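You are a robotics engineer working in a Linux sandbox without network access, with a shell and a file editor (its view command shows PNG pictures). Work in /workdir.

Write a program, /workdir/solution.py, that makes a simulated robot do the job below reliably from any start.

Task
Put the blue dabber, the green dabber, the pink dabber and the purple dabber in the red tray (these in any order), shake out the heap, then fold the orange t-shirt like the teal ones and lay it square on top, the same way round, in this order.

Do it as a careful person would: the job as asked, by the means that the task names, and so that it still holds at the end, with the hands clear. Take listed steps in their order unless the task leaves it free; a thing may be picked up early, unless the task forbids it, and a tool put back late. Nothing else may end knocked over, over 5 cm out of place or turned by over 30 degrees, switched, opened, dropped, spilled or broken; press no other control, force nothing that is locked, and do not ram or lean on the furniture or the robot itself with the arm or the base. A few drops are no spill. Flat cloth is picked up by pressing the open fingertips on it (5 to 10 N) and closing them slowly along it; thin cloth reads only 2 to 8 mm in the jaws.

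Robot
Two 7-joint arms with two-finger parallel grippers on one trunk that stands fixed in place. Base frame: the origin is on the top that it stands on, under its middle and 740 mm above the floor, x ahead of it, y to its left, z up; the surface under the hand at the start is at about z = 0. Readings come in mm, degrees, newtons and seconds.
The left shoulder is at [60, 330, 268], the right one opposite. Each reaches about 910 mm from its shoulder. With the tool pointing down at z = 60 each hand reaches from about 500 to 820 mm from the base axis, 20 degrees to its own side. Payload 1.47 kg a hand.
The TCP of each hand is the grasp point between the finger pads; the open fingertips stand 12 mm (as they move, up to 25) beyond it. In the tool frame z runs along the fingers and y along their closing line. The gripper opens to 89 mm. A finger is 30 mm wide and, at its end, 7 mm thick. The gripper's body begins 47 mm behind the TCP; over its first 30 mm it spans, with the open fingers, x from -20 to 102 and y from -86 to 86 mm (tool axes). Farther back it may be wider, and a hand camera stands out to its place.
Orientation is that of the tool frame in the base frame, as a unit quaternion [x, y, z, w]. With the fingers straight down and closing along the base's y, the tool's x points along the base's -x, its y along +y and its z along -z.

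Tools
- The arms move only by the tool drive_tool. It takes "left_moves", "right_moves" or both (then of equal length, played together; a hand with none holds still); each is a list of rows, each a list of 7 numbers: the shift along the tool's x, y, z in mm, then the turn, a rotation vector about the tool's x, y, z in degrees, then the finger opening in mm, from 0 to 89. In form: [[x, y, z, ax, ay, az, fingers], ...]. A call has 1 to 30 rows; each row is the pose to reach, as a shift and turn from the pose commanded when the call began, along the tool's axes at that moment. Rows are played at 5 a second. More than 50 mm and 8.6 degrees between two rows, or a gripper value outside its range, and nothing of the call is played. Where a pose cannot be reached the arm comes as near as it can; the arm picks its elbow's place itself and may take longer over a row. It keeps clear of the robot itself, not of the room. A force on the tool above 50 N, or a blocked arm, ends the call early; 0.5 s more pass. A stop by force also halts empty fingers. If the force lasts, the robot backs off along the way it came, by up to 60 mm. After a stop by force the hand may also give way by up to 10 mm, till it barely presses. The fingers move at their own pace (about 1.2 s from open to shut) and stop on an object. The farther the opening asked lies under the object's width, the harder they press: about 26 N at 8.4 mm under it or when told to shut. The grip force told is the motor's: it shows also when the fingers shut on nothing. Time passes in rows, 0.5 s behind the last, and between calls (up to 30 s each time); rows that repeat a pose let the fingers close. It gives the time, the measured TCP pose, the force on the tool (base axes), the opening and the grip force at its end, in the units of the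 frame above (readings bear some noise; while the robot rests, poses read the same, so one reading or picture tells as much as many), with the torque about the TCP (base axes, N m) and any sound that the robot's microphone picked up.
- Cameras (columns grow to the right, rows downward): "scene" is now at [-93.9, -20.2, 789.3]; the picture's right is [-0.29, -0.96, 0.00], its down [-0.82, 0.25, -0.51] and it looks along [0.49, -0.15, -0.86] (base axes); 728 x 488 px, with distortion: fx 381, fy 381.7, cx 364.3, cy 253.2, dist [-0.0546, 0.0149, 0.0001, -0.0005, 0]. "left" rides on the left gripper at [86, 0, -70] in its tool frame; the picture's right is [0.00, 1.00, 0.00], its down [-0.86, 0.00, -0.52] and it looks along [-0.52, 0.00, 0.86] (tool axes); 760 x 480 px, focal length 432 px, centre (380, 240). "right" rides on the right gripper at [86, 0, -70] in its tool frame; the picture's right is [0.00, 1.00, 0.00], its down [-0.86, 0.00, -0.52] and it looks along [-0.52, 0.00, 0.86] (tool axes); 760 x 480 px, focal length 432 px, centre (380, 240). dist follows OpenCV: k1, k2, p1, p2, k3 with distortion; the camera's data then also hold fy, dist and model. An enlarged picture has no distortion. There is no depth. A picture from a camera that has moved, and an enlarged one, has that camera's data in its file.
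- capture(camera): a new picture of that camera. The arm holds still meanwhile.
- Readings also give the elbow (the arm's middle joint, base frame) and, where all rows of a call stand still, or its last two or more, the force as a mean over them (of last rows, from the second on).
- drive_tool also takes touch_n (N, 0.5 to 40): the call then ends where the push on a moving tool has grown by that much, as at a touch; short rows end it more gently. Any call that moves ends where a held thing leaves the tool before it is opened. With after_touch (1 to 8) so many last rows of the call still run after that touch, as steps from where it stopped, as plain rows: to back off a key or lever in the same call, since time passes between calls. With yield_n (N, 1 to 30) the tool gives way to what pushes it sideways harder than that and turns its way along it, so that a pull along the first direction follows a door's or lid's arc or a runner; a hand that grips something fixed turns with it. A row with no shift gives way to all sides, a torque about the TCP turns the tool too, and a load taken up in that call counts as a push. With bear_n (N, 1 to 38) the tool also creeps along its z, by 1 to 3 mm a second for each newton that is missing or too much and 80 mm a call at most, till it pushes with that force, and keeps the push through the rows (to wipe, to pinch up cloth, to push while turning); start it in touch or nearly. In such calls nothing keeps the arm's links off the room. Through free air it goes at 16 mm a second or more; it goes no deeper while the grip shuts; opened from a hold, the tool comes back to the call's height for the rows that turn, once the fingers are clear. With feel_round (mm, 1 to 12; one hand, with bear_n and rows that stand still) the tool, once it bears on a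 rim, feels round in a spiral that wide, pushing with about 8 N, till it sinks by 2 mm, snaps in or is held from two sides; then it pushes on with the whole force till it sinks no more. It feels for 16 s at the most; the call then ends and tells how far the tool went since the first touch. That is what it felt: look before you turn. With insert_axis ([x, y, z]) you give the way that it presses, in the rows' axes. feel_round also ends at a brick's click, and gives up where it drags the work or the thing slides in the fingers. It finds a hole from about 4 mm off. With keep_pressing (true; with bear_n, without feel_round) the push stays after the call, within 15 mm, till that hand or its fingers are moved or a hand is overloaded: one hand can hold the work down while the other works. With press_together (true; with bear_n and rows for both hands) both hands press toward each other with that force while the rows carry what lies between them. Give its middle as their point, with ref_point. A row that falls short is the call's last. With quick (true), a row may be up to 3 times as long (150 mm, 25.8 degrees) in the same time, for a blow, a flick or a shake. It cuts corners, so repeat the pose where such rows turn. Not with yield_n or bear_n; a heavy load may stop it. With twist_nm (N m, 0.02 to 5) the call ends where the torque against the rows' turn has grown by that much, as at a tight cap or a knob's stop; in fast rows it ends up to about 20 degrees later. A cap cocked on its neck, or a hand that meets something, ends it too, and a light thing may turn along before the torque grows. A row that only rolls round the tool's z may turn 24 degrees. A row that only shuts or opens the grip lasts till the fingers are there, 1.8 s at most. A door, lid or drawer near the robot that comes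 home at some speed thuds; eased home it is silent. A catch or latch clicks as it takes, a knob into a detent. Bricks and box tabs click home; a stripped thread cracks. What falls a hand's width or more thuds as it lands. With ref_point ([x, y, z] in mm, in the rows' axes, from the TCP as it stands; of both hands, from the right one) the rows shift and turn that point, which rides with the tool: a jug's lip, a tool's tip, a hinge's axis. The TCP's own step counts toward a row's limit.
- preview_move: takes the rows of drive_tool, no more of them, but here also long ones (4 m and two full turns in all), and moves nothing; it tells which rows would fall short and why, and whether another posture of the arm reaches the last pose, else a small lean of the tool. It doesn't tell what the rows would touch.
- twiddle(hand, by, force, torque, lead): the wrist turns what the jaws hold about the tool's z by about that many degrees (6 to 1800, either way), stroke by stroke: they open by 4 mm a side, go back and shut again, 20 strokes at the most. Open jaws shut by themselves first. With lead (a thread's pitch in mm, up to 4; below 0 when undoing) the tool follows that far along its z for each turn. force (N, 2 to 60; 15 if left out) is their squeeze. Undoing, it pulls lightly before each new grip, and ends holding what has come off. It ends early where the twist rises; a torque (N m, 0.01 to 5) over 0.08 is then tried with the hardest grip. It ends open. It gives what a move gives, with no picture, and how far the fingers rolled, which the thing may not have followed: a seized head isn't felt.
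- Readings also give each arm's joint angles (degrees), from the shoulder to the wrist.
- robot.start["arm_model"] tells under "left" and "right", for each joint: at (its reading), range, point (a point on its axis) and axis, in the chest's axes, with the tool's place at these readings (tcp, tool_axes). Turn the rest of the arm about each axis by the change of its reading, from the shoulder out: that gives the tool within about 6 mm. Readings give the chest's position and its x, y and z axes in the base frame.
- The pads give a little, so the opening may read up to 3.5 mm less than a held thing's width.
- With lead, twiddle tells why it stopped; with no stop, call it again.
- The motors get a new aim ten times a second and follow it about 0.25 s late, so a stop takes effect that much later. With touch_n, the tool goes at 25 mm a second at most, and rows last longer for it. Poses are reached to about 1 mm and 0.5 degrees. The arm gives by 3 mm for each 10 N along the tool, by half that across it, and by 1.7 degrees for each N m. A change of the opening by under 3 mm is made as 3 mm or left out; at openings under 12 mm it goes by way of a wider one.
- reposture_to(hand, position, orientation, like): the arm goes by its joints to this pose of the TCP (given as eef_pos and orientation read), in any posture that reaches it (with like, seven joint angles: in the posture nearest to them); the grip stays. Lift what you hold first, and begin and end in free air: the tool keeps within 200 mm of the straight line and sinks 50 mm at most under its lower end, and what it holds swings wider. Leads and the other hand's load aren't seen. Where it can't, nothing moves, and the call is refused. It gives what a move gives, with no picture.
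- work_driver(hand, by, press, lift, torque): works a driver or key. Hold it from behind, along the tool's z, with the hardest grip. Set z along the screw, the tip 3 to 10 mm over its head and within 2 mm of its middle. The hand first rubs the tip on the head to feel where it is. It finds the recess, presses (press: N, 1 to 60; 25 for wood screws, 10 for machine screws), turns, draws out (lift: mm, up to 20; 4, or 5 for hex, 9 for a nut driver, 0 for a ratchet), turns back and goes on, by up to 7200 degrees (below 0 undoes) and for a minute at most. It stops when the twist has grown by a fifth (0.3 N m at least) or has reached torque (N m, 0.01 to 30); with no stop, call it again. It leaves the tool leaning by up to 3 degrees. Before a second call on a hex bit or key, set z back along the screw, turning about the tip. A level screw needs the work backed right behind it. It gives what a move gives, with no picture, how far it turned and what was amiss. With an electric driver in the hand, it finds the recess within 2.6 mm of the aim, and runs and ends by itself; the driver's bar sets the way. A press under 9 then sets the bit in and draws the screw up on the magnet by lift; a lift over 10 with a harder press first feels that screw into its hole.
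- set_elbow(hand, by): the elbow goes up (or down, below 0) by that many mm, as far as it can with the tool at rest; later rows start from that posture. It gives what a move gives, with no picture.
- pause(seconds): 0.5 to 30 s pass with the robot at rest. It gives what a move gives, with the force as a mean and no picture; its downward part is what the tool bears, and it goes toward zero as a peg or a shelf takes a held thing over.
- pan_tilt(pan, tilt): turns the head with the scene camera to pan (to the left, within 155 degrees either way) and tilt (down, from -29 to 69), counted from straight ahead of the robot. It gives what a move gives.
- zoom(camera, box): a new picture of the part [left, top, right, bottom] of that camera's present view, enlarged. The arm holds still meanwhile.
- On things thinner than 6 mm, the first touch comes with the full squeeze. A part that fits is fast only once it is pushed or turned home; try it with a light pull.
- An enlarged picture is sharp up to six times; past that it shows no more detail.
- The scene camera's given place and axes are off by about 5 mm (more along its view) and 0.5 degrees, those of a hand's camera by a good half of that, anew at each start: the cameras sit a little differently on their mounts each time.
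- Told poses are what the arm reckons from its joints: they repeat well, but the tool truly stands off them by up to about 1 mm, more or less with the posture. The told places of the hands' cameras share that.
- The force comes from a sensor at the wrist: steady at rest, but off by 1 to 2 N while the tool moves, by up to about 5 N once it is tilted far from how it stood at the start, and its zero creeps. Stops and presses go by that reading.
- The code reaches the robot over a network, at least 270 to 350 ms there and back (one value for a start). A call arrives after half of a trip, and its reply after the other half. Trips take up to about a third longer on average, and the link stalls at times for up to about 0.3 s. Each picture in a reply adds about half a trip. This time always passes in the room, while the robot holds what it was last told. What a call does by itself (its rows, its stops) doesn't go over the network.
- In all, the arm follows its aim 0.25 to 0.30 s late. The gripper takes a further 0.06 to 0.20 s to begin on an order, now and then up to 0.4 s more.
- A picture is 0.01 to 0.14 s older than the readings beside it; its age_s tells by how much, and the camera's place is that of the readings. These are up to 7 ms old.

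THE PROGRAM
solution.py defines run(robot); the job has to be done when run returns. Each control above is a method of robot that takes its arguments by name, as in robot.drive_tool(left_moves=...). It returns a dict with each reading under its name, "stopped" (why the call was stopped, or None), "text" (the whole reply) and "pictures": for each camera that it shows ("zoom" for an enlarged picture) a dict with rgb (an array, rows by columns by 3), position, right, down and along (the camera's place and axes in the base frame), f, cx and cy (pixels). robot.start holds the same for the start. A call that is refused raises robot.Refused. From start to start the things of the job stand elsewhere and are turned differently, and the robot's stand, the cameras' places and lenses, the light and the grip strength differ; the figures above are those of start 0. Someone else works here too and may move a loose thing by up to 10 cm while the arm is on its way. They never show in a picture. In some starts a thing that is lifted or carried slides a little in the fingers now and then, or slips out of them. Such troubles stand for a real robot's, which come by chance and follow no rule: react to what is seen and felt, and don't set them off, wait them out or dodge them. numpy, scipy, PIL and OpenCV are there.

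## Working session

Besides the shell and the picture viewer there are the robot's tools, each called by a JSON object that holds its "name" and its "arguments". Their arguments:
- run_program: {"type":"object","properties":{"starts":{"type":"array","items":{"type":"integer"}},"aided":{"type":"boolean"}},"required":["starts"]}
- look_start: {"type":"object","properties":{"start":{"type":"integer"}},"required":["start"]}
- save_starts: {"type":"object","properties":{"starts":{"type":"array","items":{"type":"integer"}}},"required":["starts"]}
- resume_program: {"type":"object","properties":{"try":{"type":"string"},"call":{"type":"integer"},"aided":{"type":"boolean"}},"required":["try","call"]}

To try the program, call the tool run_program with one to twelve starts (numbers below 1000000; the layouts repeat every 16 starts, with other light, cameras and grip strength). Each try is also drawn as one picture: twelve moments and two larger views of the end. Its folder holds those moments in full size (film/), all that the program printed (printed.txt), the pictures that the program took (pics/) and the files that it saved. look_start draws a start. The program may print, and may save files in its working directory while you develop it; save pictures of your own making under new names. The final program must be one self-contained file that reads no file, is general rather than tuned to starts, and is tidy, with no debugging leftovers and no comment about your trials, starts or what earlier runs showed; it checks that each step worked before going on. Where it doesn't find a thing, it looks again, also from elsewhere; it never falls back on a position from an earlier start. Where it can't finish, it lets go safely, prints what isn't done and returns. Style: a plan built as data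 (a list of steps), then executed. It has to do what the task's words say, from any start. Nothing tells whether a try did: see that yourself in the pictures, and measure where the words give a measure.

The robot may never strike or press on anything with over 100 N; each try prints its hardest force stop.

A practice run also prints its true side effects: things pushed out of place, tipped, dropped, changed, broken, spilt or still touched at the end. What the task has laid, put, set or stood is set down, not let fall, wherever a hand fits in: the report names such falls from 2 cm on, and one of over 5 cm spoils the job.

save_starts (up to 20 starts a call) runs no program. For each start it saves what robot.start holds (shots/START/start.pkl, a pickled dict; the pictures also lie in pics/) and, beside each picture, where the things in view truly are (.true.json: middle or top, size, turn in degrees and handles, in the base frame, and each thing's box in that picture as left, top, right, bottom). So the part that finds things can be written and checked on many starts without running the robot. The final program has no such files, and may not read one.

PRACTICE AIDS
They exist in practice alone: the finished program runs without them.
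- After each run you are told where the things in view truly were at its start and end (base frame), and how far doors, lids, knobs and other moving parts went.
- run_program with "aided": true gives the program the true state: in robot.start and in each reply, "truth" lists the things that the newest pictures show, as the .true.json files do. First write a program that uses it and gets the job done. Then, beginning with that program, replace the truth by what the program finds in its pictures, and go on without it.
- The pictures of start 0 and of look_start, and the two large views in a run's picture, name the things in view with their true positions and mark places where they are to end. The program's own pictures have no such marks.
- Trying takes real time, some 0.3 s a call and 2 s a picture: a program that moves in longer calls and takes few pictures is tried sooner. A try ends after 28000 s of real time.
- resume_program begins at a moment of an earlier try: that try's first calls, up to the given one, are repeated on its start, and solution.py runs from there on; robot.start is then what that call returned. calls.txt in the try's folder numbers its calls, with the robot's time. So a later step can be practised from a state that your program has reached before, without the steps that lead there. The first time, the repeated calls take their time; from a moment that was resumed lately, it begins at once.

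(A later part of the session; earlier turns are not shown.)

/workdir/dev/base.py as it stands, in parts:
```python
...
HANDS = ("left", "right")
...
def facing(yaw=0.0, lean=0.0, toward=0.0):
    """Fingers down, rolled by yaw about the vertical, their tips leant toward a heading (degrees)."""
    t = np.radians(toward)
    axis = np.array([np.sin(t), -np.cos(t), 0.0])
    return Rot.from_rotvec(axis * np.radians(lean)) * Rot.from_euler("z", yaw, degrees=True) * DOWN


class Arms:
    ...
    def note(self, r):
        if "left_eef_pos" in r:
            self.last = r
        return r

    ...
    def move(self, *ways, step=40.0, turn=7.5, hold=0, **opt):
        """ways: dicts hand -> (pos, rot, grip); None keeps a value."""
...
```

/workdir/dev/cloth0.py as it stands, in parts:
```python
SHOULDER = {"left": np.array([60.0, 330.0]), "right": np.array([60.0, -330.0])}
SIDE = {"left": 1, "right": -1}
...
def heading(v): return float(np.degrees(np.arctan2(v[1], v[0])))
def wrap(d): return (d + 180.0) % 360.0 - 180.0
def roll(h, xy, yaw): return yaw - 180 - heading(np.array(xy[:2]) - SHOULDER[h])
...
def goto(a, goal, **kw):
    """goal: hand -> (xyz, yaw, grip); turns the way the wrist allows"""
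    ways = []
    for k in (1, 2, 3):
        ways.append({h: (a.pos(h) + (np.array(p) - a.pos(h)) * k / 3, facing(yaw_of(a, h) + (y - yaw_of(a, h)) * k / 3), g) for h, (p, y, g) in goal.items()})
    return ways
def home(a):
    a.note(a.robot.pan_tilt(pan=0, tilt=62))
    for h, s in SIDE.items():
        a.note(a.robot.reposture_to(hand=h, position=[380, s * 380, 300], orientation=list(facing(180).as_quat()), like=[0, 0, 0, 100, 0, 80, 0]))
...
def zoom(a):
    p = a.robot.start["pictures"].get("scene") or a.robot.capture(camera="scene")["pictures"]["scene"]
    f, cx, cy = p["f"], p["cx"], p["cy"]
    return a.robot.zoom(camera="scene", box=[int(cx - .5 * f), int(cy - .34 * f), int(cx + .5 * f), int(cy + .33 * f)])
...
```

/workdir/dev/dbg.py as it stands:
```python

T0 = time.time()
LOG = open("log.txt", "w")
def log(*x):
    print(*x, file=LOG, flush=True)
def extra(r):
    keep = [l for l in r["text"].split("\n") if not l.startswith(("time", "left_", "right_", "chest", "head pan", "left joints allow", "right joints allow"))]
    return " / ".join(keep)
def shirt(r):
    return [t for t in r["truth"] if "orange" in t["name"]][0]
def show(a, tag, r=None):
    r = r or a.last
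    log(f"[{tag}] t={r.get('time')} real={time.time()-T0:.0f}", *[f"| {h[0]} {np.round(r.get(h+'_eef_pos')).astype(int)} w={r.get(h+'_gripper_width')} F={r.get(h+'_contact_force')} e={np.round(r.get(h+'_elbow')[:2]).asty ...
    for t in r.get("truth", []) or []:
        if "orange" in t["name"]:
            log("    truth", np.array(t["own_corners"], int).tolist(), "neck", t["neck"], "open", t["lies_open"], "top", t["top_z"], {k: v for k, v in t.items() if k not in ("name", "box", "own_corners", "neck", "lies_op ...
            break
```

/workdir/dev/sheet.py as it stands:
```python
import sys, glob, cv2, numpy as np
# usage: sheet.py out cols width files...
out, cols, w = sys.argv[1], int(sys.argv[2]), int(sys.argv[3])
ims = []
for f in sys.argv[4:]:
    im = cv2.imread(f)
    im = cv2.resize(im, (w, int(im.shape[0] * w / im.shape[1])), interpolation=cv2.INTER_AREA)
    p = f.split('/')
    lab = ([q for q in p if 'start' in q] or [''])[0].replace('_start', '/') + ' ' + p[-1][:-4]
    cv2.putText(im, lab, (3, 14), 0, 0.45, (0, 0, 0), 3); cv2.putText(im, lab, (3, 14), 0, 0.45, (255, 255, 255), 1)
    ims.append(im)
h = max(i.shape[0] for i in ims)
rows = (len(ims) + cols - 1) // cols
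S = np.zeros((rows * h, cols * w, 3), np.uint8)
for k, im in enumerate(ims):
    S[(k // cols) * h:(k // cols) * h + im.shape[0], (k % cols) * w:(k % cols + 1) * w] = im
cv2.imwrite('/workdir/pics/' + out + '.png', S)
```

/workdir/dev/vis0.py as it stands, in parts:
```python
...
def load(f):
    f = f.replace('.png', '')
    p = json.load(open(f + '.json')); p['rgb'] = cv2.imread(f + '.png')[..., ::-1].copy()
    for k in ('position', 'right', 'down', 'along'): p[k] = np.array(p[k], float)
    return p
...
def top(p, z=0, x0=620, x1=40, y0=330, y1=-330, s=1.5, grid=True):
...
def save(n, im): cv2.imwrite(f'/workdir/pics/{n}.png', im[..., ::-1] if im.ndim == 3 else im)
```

View /workdir/pics/s.png

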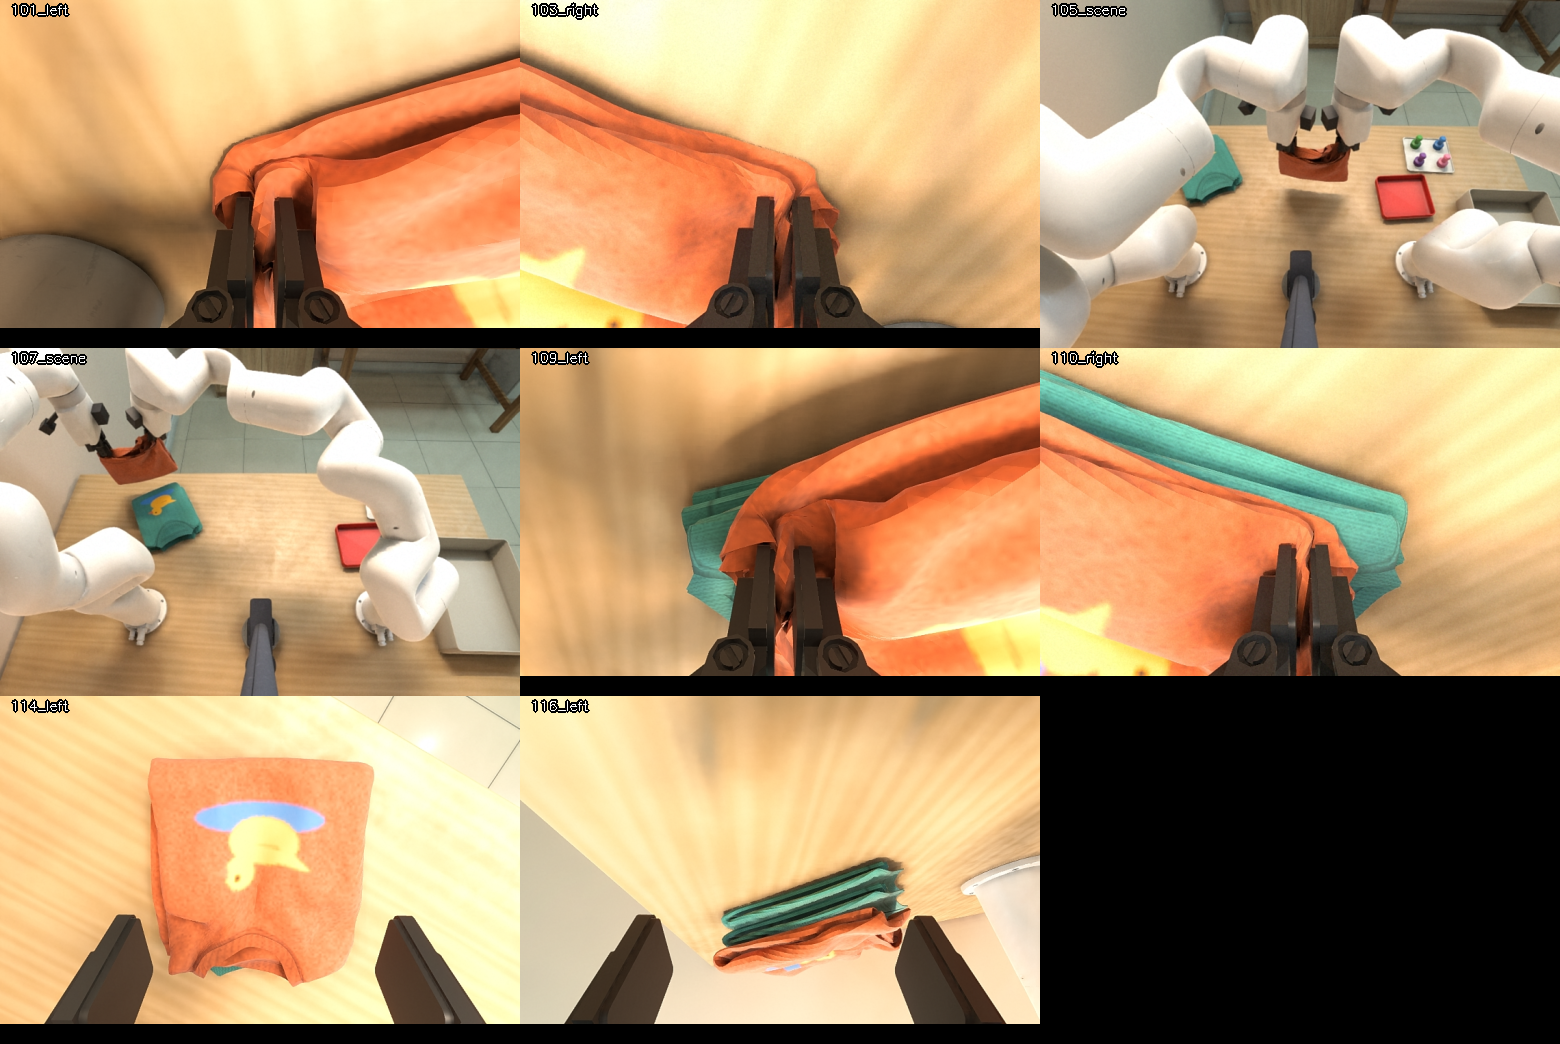

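```bash
cd /workdir/dev; ls ../runs/006_start0/pics/*.png | tr '\n' ' '; python3 -c "
from vis0 import *
import glob
a=[top(load(f'../runs/006_start{s}/pics/005_zoom'),4,x0=x+160,x1=x-160,y0=y+160,y1=y-160,s=1.6) for s,x,y in ((0,305,-37),(1,295,-3))]
b=[cv2.resize(load(sorted(glob.glob(f'../runs/006_start{s}/pics/*scene.png'))[-1])['rgb'][20:276,236:492],(512,512)) for s in (0,1)]
c=[top(load(f'../runs/006_start{s}/pics/021_zoom'),4,x0=580,x1=68,y0=256,y1=-256,s=1) for s in (0,1)]
save('s',np.vstack([np.hstack([a[i][:512,:512],c[i],b[i]]) for i in (0,1)]))"
cat > p8.py <<'EOF'

def run(robot):
    import os, pickle
    n = int(os.getcwd().split("start")[-1])
    rng = np.random.default_rng(n)
    a = Arms(robot)
    home(a)
    data = []
    for pan in (100, -100, 150):
        a.note(robot.pan_tilt(pan=pan, tilt=69)); robot.capture(camera="scene")
    a.note(robot.pan_tilt(pan=0, tilt=62)); robot.capture(camera="scene")
    zoom(a)
    p = a.robot.start["pictures"]["scene"]; f, cx, cy = p["f"], p["cx"], p["cy"]
    r = robot.zoom(camera="scene", box=[int(cx + .1 * f), int(cy - .34 * f), int(cx + .8 * f), int(cy + .2 * f)])
    r = robot.zoom(camera="scene", box=[int(cx - .7 * f), int(cy - .34 * f), int(cx - .0 * f), int(cy + .16 * f)])
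    robot.capture(camera="left"); robot.capture(camera="right")
    for k in range(14):
        goal = {}
        for h, s in SIDE.items():
            while True:
                p = np.array([rng.uniform(150, 520), s * rng.uniform(120, 330), rng.uniform(190, 400)])
                if np.linalg.norm(p[:2] - SHOULDER[h]) > 340 - (400 - p[2]) * 0.15: break
            goal[h] = (p, 180 + heading(p[:2] - SHOULDER[h]) + rng.uniform(-140, 140), 40)
        b = a.last
        quick = bool(k % 2)
        a.move(*goto(a, goal), **(dict(step=80, turn=18, quick=True) if quick else {})); show(a, "m")
        c = a.last
        if k % 4 == 3:
            a.move({h: (None,) for h in HANDS}, hold=10); show(a, "hold")
        data.append((quick, goal, [{q: v for q, v in r.items() if q.startswith(("left", "right"))} for r in (b, c, a.last)]))
        if k % 3 == 2 or min(a.last[h + "_elbow"][0] for h in HANDS) < -60: home(a)
    pickle.dump(data, open("moves.pkl", "wb"))
EOF
cat base.py dbg.py cloth0.py p8.py > ../solution.py
```

```text
../runs/006_start0/pics/000_left.png ../runs/006_start0/pics/000_right.png ../runs/006_start0/pics/000_scene.png ../runs/006_start0/pics/005_zoom.png ../runs/006_start0/pics/021_zoom.png ../runs/006_start0/pics/030_scene.png ../runs/006_start0/pics/032_scene.png ../runs/006_start0/pics/038_zoom.png ../runs/006_start0/pics/040_right.png 
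```

View /workdir/pics/s.png

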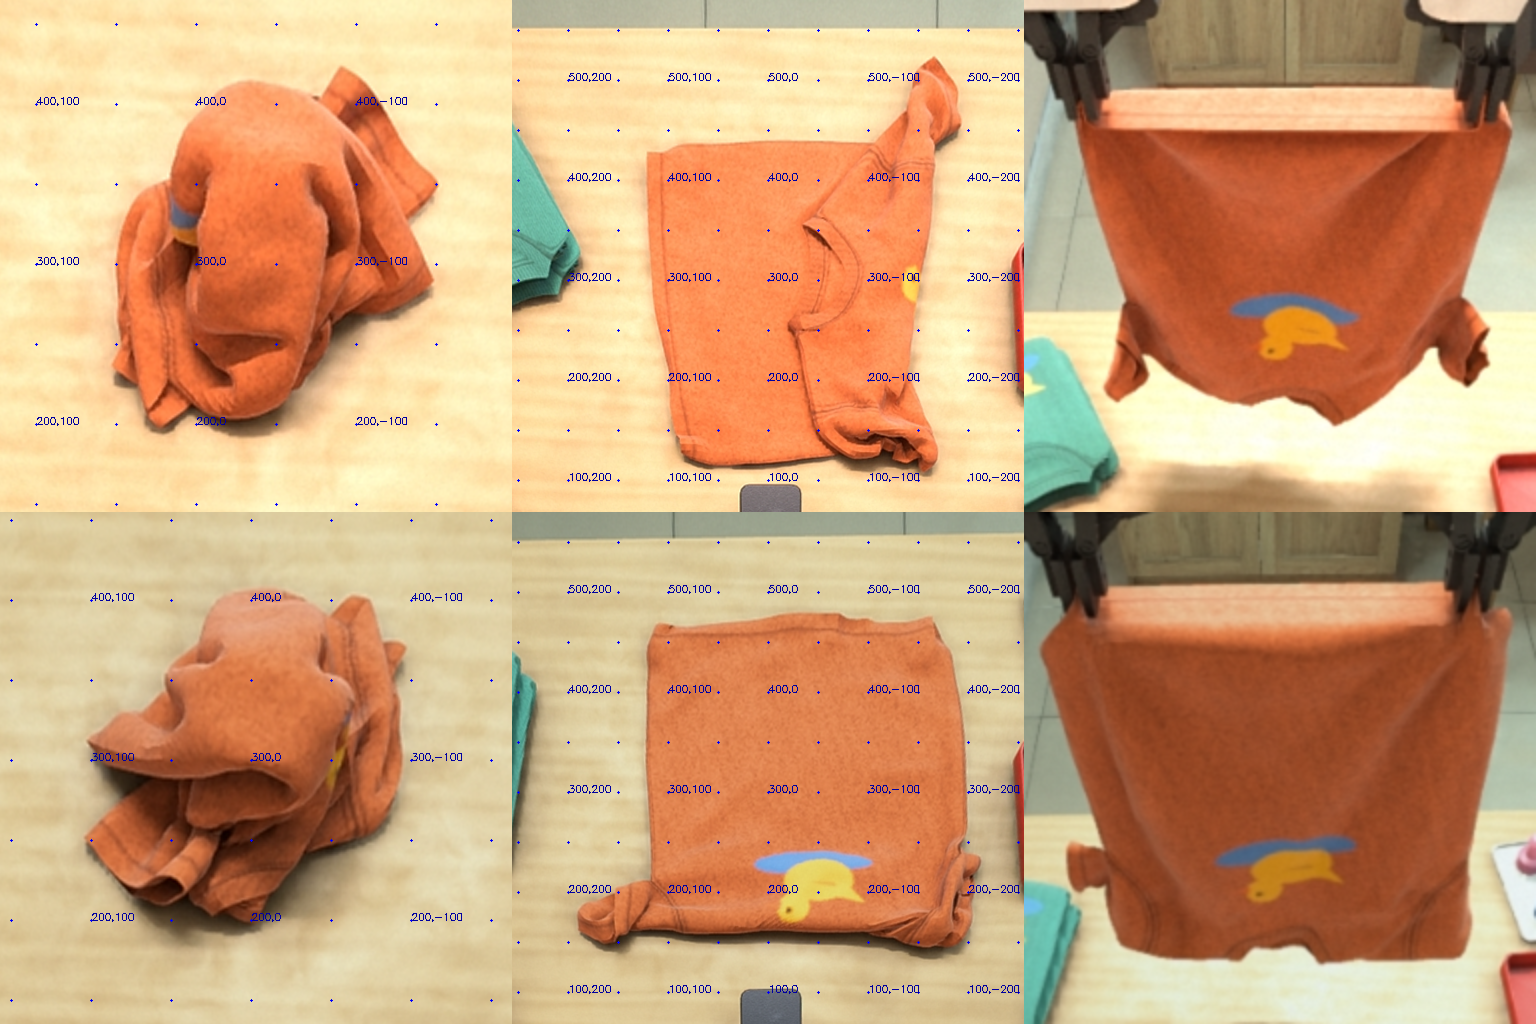

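{"name": "run_program", "arguments": {"starts": [2,5], "aided": true}}

```text
start 2: the program ran to its end; ended at 115 s after 45 calls; force stops 0; side effects: none; picture: runs/010_start2/film.png
truly, at the start (base frame, mm): dabber middle [411.0, -395.0, 31.0], turned 112.0 degrees; red tray top [241.0, -291.0, 4.0], turned 114.0 degrees; dabber middle [441.0, -470.0, 31.0], turned 112.0 degrees; dabber middle [478.0, -369.0, 31.0], turned 112.0 degrees; dabber middle [507.0, -443.0, 31.0], turned 112.0 degrees; orange t-shirt middle [305.0, 13.0, 33.0], its own corners (two of the hem, then the upper outer ends) [[231.0, 15.0, 2.0], [295.0, 20.0, 2.0], [346.0, -84.0, 1.0], [248.0, 91.0, 1.0]], the middle of its top edge [394.0, -4.0, 2.0], 20% lying open; white palette middle [459.0, -419.0, 5.0], turned -68.0 degrees; grey shirt tray middle [136.0, -561.0, 43.0], turned 89.0 degrees; red tray middle [241.0, -291.0, 15.0], turned 114.0 degrees
truly, at the end (base frame, mm): dabber middle [411.0, -395.0, 31.0], turned 112.0 degrees; red tray top [241.0, -291.0, 4.0], turned 114.0 degrees; dabber middle [441.0, -470.0, 31.0], turned 112.0 degrees; dabber middle [478.0, -369.0, 31.0], turned 112.0 degrees; dabber middle [507.0, -443.0, 31.0], turned 112.0 degrees; orange t-shirt middle [305.0, 13.0, 33.0], its own corners (two of the hem, then the upper outer ends) [[231.0, 15.0, 2.0], [295.0, 20.0, 2.0], [346.0, -84.0, 1.0], [248.0, 91.0, 1.0]], the middle of its top edge [394.0, -4.0, 2.0], 20% lying open; folded teal t-shirt middle [381.0, 364.0, 31.0], turned 62.0 degrees; folded teal t-shirt middle [372.0, 360.0, 10.0], turned 60.0 degrees; white palette middle [459.0, -419.0, 5.0], turned -68.0 degrees; red tray middle [241.0, -291.0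, 15.0], turned 114.0 degrees; grey shirt tray middle [136.0, -561.0, 43.0], turned 89.0 degrees

start 5: the program ran to its end; ended at 110 s after 45 calls; force stops 0; side effects: none; picture: runs/010_start5/film.png
truly, at the start (base frame, mm): dabber middle [403.0, -346.0, 31.0], turned 157.0 degrees; red tray top [249.0, -317.0, 4.0], turned 88.0 degrees; dabber middle [477.0, -377.0, 31.0], turned 157.0 degrees; dabber middle [431.0, -279.0, 31.0], turned 157.0 degrees; dabber middle [505.0, -311.0, 31.0], turned 157.0 degrees; orange t-shirt middle [295.0, -53.0, 33.0], its own corners (two of the hem, then the upper outer ends) [[369.0, -55.0, 2.0], [305.0, -60.0, 2.0], [254.0, 44.0, 1.0], [352.0, -131.0, 1.0]], the middle of its top edge [206.0, -36.0, 2.0], 20% lying open; white palette middle [454.0, -328.0, 5.0], turned -23.0 degrees; red tray middle [249.0, -317.0, 15.0], turned 88.0 degrees
truly, at the end (base frame, mm): dabber middle [403.0, -346.0, 31.0], turned 157.0 degrees; red tray top [249.0, -317.0, 4.0], turned 88.0 degrees; dabber middle [477.0, -377.0, 31.0], turned 157.0 degrees; dabber middle [431.0, -279.0, 31.0], turned 157.0 degrees; dabber middle [505.0, -311.0, 31.0], turned 157.0 degrees; orange t-shirt middle [295.0, -53.0, 33.0], its own corners (two of the hem, then the upper outer ends) [[369.0, -55.0, 2.0], [305.0, -60.0, 2.0], [254.0, 44.0, 1.0], [352.0, -131.0, 1.0]], the middle of its top edge [206.0, -36.0, 2.0], 20% lying open; white palette middle [454.0, -328.0, 5.0], turned -23.0 degrees; folded teal t-shirt middle [349.0, 259.0, 31.0], turned 102.0 degrees; red tray middle [249.0, -317.0, 15.0], turned 88.0 degrees; folded teal t-shirt middle [338.0, 247.0, 10.0], turned 100.0 degrees
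```

```bash
cd /workdir/dev; cat > kin.py <<'EOF'
import pickle, numpy as np
from scipy.spatial.transform import Rotation as Rot
M = pickle.load(open('/workdir/shots/0/start.pkl', 'rb'))['arm_model']
def fk(h, q):
    m = M[h]; R = np.eye(3); t = np.zeros(3); P = []; A = []
    for i in range(7):
        p = np.array(m['point'][i]); ax = np.array(m['axis'][i]); ax /= np.linalg.norm(ax)
        P.append(R @ p + t); A.append(R @ ax)
        Ri = Rot.from_rotvec(ax * np.radians(q[i] - m['at'][i])).as_matrix()
        t = R @ (p - Ri @ p) + t; R = R @ Ri
    tcp = R @ np.array(m['tcp']) + t
    J = np.array([[*np.cross(a, tcp - p) / 1000, *a] for a, p in zip(A, P)]).T
    return tcp + [0, 0, 268], R @ np.array(m['tool_axes']).T, J, np.array(P) + [0, 0, 268]
def track(h, q, path, W=np.ones(7)):
    q = np.array(q, float)
    for p, R in path:
        for it in range(2):
            x, Rx, J, P = fk(h, q)
            e = np.r_[(p - x) / 1000, Rot.from_matrix(R @ Rx.T).as_rotvec()]
            q += np.degrees(W * (np.linalg.pinv(J * W) @ e))
    return q
EOF
python3 -c "
from kin import *
exec(open('base.py').read()); exec(open('cloth0.py').read())
np.set_printoptions(suppress=True,precision=0,linewidth=200)
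for s in (2,):
  for quick,goal,(b,c,d) in pickle.load(open(f'../runs/010_start{s}/moves.pkl','rb')):
    for h in HANDS:
        p0=np.array(b[h+'_eef_pos']); r0=Rot.from_quat(b[h+'_orientation']); y=heading(r0.apply([0,1,0]))-90; y=y-roll(h,p0,y)+wrap(roll(h,p0,y))
        p1,y1,_=goal[h]
        path=[(p0+(p1-p0)*k,facing(y+(y1-y)*k).as_matrix()) for k in np.linspace(0,1,25)]
        q=track(h,b[h+'_joint angles'],path)
        print(h[0],int(quick),np.array(b[h+'_joint angles'])[[1,2,6]],'->',np.array(c[h+'_joint angles']),'pinv',q[[2,6]],'hold',d[h+'_joint angles'][2],'elbow',np.array(c[h+'_elbow'])[:2],fk(h,q)[3][3][:2])
"
```

```text
l 0 [-33. -20.   2.] -> [ 31. -24. -14. 141.  -6.  63. -13.] pinv [-15. -13.] hold -13.7 elbow [  3. 378.] [  2. 381.]
r 0 [-33. -20.   2.] -> [  61.  -29.  -32.  124.  -15.   82. -116.] pinv [ -32. -116.] hold -31.8 elbow [  34. -432.] [  35. -433.]
l 1 [-24. -14. -13.] -> [ 37. -21. -15. 137.  -6.  64. -38.] pinv [-16. -38.] hold -15.3 elbow [ 23. 375.] [ 24. 376.]
r 1 [ -29.  -32. -116.] -> [ 28. -13.   0. 134.  -0.  60.  84.] pinv [-3. 84.] hold 0.0 elbow [  46. -338.] [  47. -341.]
l 0 [-21. -15. -38.] -> [ 20. -11. -10. 105.  -2.  85.  42.] pinv [-11.  42.] hold -10.0 elbow [ 59. 340.] [ 61. 341.]
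r 0 [-13.   0.  84.] -> [ 36. -10. -18. 103.  -3.  87. -29.] pinv [-16. -29.] hold -18.3 elbow [  68. -345.] [  68. -343.]
l 1 [-33. -20.   2.] -> [ 36. -14. -19. 113.  -4.  80. -41.] pinv [-20. -41.] hold -18.8 elbow [ 52. 357.] [ 52. 359.]
r 1 [-33. -21.   3.] -> [  6. -29.  22. 145.  12.  63. 119.] pinv [ 20. 120.] hold 21.7 elbow [ -42. -322.] [ -40. -325.]
l 0 [-14. -19. -41.] -> [ 19. -20.  -1. 112.  -1.  88.  94.] pinv [-1. 94.] hold -0.7 elbow [ 10. 348.] [ 10. 349.]
r 0 [-29.  22. 119.] -> [  4. -15.  13. 132.   4.  63.  88.] pinv [13. 89.] hold 13.1 elbow [  34. -320.] [  33. -320.]
l 1 [-20.  -1.  94.] -> [ 26.  -1.  -6. 100.  -0.  80.  15.] pinv [-6. 15.] hold -5.5 elbow [106. 313.] [106. 314.]
r 1 [-15.  13.  88.] -> [  4.  -8.  23. 121.   3.  67. 135.] pinv [ 23. 134.] hold 23.4 elbow [  64. -309.] [  63. -309.]
l 0 [-32. -19.   2.] -> [ 10.  -5.  15. 126.   1.  58. 133.] pinv [ 14. 134.] hold 14.9 elbow [ 83. 312.] [ 85. 312.]
r 0 [-33. -19.   2.] -> [ 30.  -8.  -2. 126.  -0.  63.  12.] pinv [-4. 13.] hold -2.1 elbow [  69. -327.] [  68. -329.]
l 1 [ -5.  15. 133.] -> [  8. -27.  -4. 119.  -2.  88.  84.] pinv [-3. 83.] hold -3.8 elbow [-25. 346.] [-22. 342.]
r 1 [-8. -2. 12.] -> [ 21. -14.  -7. 111.  -2.  83.  28.] pinv [-7. 28.] hold -6.7 elbow [  42. -343.] [  44. -344.]
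l 0 [-27.  -4.  84.] -> [  32.   -3.  -21.   93.   -1.   90. -127.] pinv [ -26. -127.] hold -21.2 elbow [ 99. 328.] [100. 328.]
r 0 [-14.  -7.  28.] -> [ 14. -10.  -2. 109.  -0.  81.  86.] pinv [-3. 86.] hold -1.9 elbow [  61. -332.] [  61. -332.]
l 1 [-33. -20.   2.] -> [  66.  -33.  -35.  144.  -20.   65. -121.] pinv [ -35. -121.] hold -34.9 elbow [ 37. 456.] [ 38. 455.]
r 1 [-33. -20.   2.] -> [ 14.  -7.  -5. 124.  -1.  64.  68.] pinv [-6. 68.] hold -4.9 elbow [  76. -331.] [  75. -331.]
l 0 [ -33.  -35. -121.] -> [ 28.  -5. -26. 120.  -2.  65.  41.] pinv [-28.  42.] hold -25.6 elbow [ 90. 340.] [ 90. 341.]
r 0 [-7. -5. 68.] -> [  7. -25.  -3. 139.  -1.  66.  98.] pinv [-4. 99.] hold -3.3 elbow [ -14. -343.] [ -12. -344.]
l 1 [ -5. -26.  41.] -> [ 48. -26. -28. 111. -12.  92. -52.] pinv [-26. -54.] hold -28.5 elbow [ 20. 413.] [ 17. 404.]
r 1 [-25.  -3.  98.] -> [ 25. -29. -20. 143. -11.  64.   5.] pinv [-20.   5.] hold -20.6 elbow [ -21. -388.] [ -22. -388.]
l 0 [-33. -20.   2.] -> [ 13. -22.   3. 114.   1.  89.  65.] pinv [ 2. 65.] hold 3.1 elbow [ -3. 342.] [ -2. 344.]
r 0 [-33. -20.   2.] -> [ 14.  -2.  11. 120.  -0.  63. 122.] pinv [  9. 121.] hold 10.7 elbow [  95. -311.] [  95. -312.]
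l 1 [-22.   3.  65.] -> [  3. -11.  -2. 135.  -0.  56.  81.] pinv [-2. 81.] hold -1.7 elbow [ 55. 332.] [ 53. 333.]
r 1 [ -2.  11. 122.] -> [ 22. -23. -17. 136.  -7.  67. -54.] pinv [-15. -54.] hold -16.6 elbow [   2. -369.] [   2. -367.]
```

```bash
cd /workdir/dev; python3 -c "
from kin import *
exec(open('base.py').read()); exec(open('cloth0.py').read())
np.set_printoptions(suppress=True,precision=0,linewidth=200)
for h,p1,y1 in (('left',[97,36,110],250),('right',[96,-108,110],110)):
    p0=np.array([400,300*SIDE[h],250.]); p1=np.array(p1,float)
    q=track(h,[5,-25,0,135,0,70,5],[(p0,facing(180).as_matrix())]*5); print(q)
    q=track(h,q,[(p0+(p1-p0)*k,facing(180+(y1-180)*k).as_matrix()) for k in np.linspace(0,1,25)]+[(p1-[0,0,z],facing(y1).as_matrix()) for z in (20,40,70)]); print(q,fk(h,q)[3][3])
"; cd ../runs/010_start5/pics; python3 /workdir/dev/sheet.py s 3 520 $(ls *.png | tail -9)
```

```text
[  5. -26.   0. 138.   0.  68.   5.]
[ 11. -36.  82. 159.  59.  43. 111.] [-114.  311.  508.]
[  5. -26.   0. 138.   0.  68.   5.]
[ 27. -54.  74. 172.  69.  57. 106.] [-168. -388.  451.]
```

View /workdir/pics/s.png

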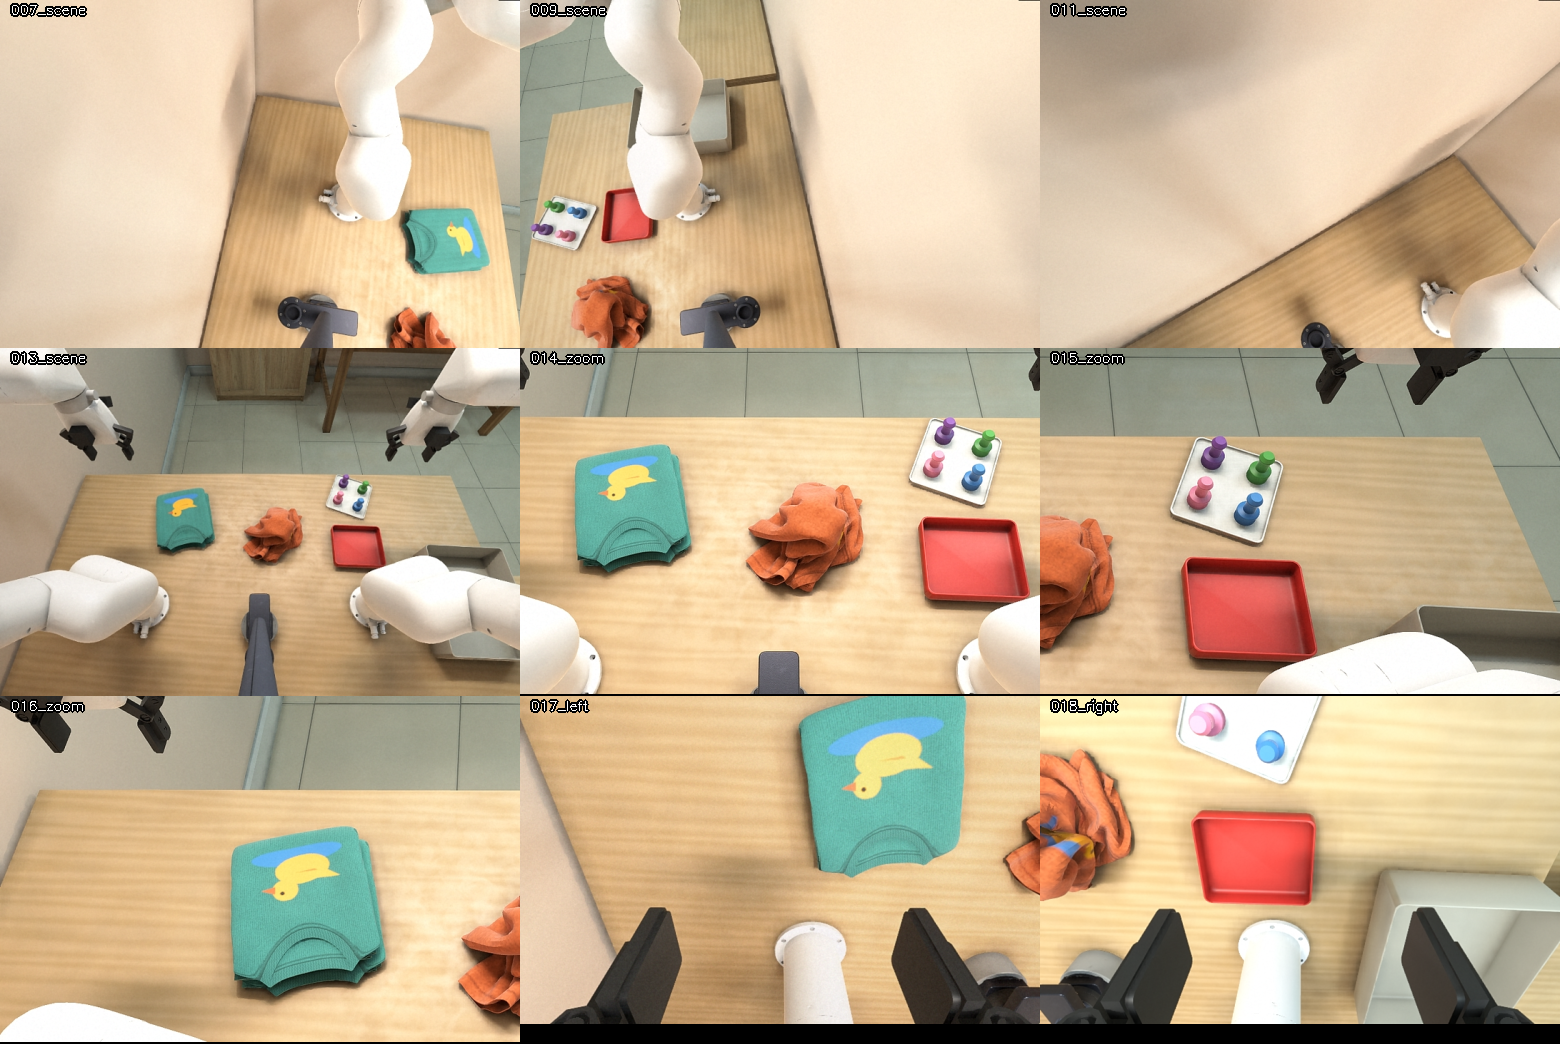

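```bash
cd /workdir/dev; cat > colstat.py <<'EOF'
from vis0 import *
import pickle
W = np.full((700, 1500, 3), 255, np.uint8)
for j, cams in enumerate((['scene'], ['left', 'right'])):
  for s in range(16):
    d = pickle.load(open(f'../shots/{s}/start.pkl', 'rb'))
    for c in cams:
        im = cv2.GaussianBlur(d['pictures'][c]['rgb'], (0, 0), 0.8)
        g = cv2.morphologyEx(im, cv2.MORPH_GRADIENT, np.ones((3, 3))).max(2)
        hsv = cv2.cvtColor(im.astype(np.float32) / 255, cv2.COLOR_RGB2HSV)
        m = (g < 30) & (hsv[..., 2] > .2)
        h = ((hsv[..., 0][m] + 90) % 360); sat = hsv[..., 1][m]
        W[(j * 350 + 345 - sat * 340).astype(int), (h * 1500 / 360.1).astype(int)] = im[m]
for h in range(0, 360, 10):
    x = int(((h + 90) % 360) * 1500 / 360); cv2.putText(W, str(h), (x, 10), 0, .35, (0, 0, 0)); W[::6, x] = 0
for j in (0, 1):
    for s in np.arange(0, 1, .1): y = int(j * 350 + 345 - s * 340); cv2.putText(W, f'{s:.1f}', (0, y), 0, .35, (0, 0, 0)); W[y, ::6] = 0
tiles = []
for s in range(16):
    d = pickle.load(open(f'../shots/{s}/start.pkl', 'rb'))
    tiles.append(np.vstack([cv2.resize(d['pictures'][c]['rgb'], (187, 118), interpolation=cv2.INTER_AREA) for c in ('right', 'left')]))
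T = np.vstack([np.hstack(tiles[:8]), np.hstack(tiles[8:])])
save('s', np.vstack([W[:, :1496], T]))
EOF
python3 colstat.py
```

```text
(no output)
```

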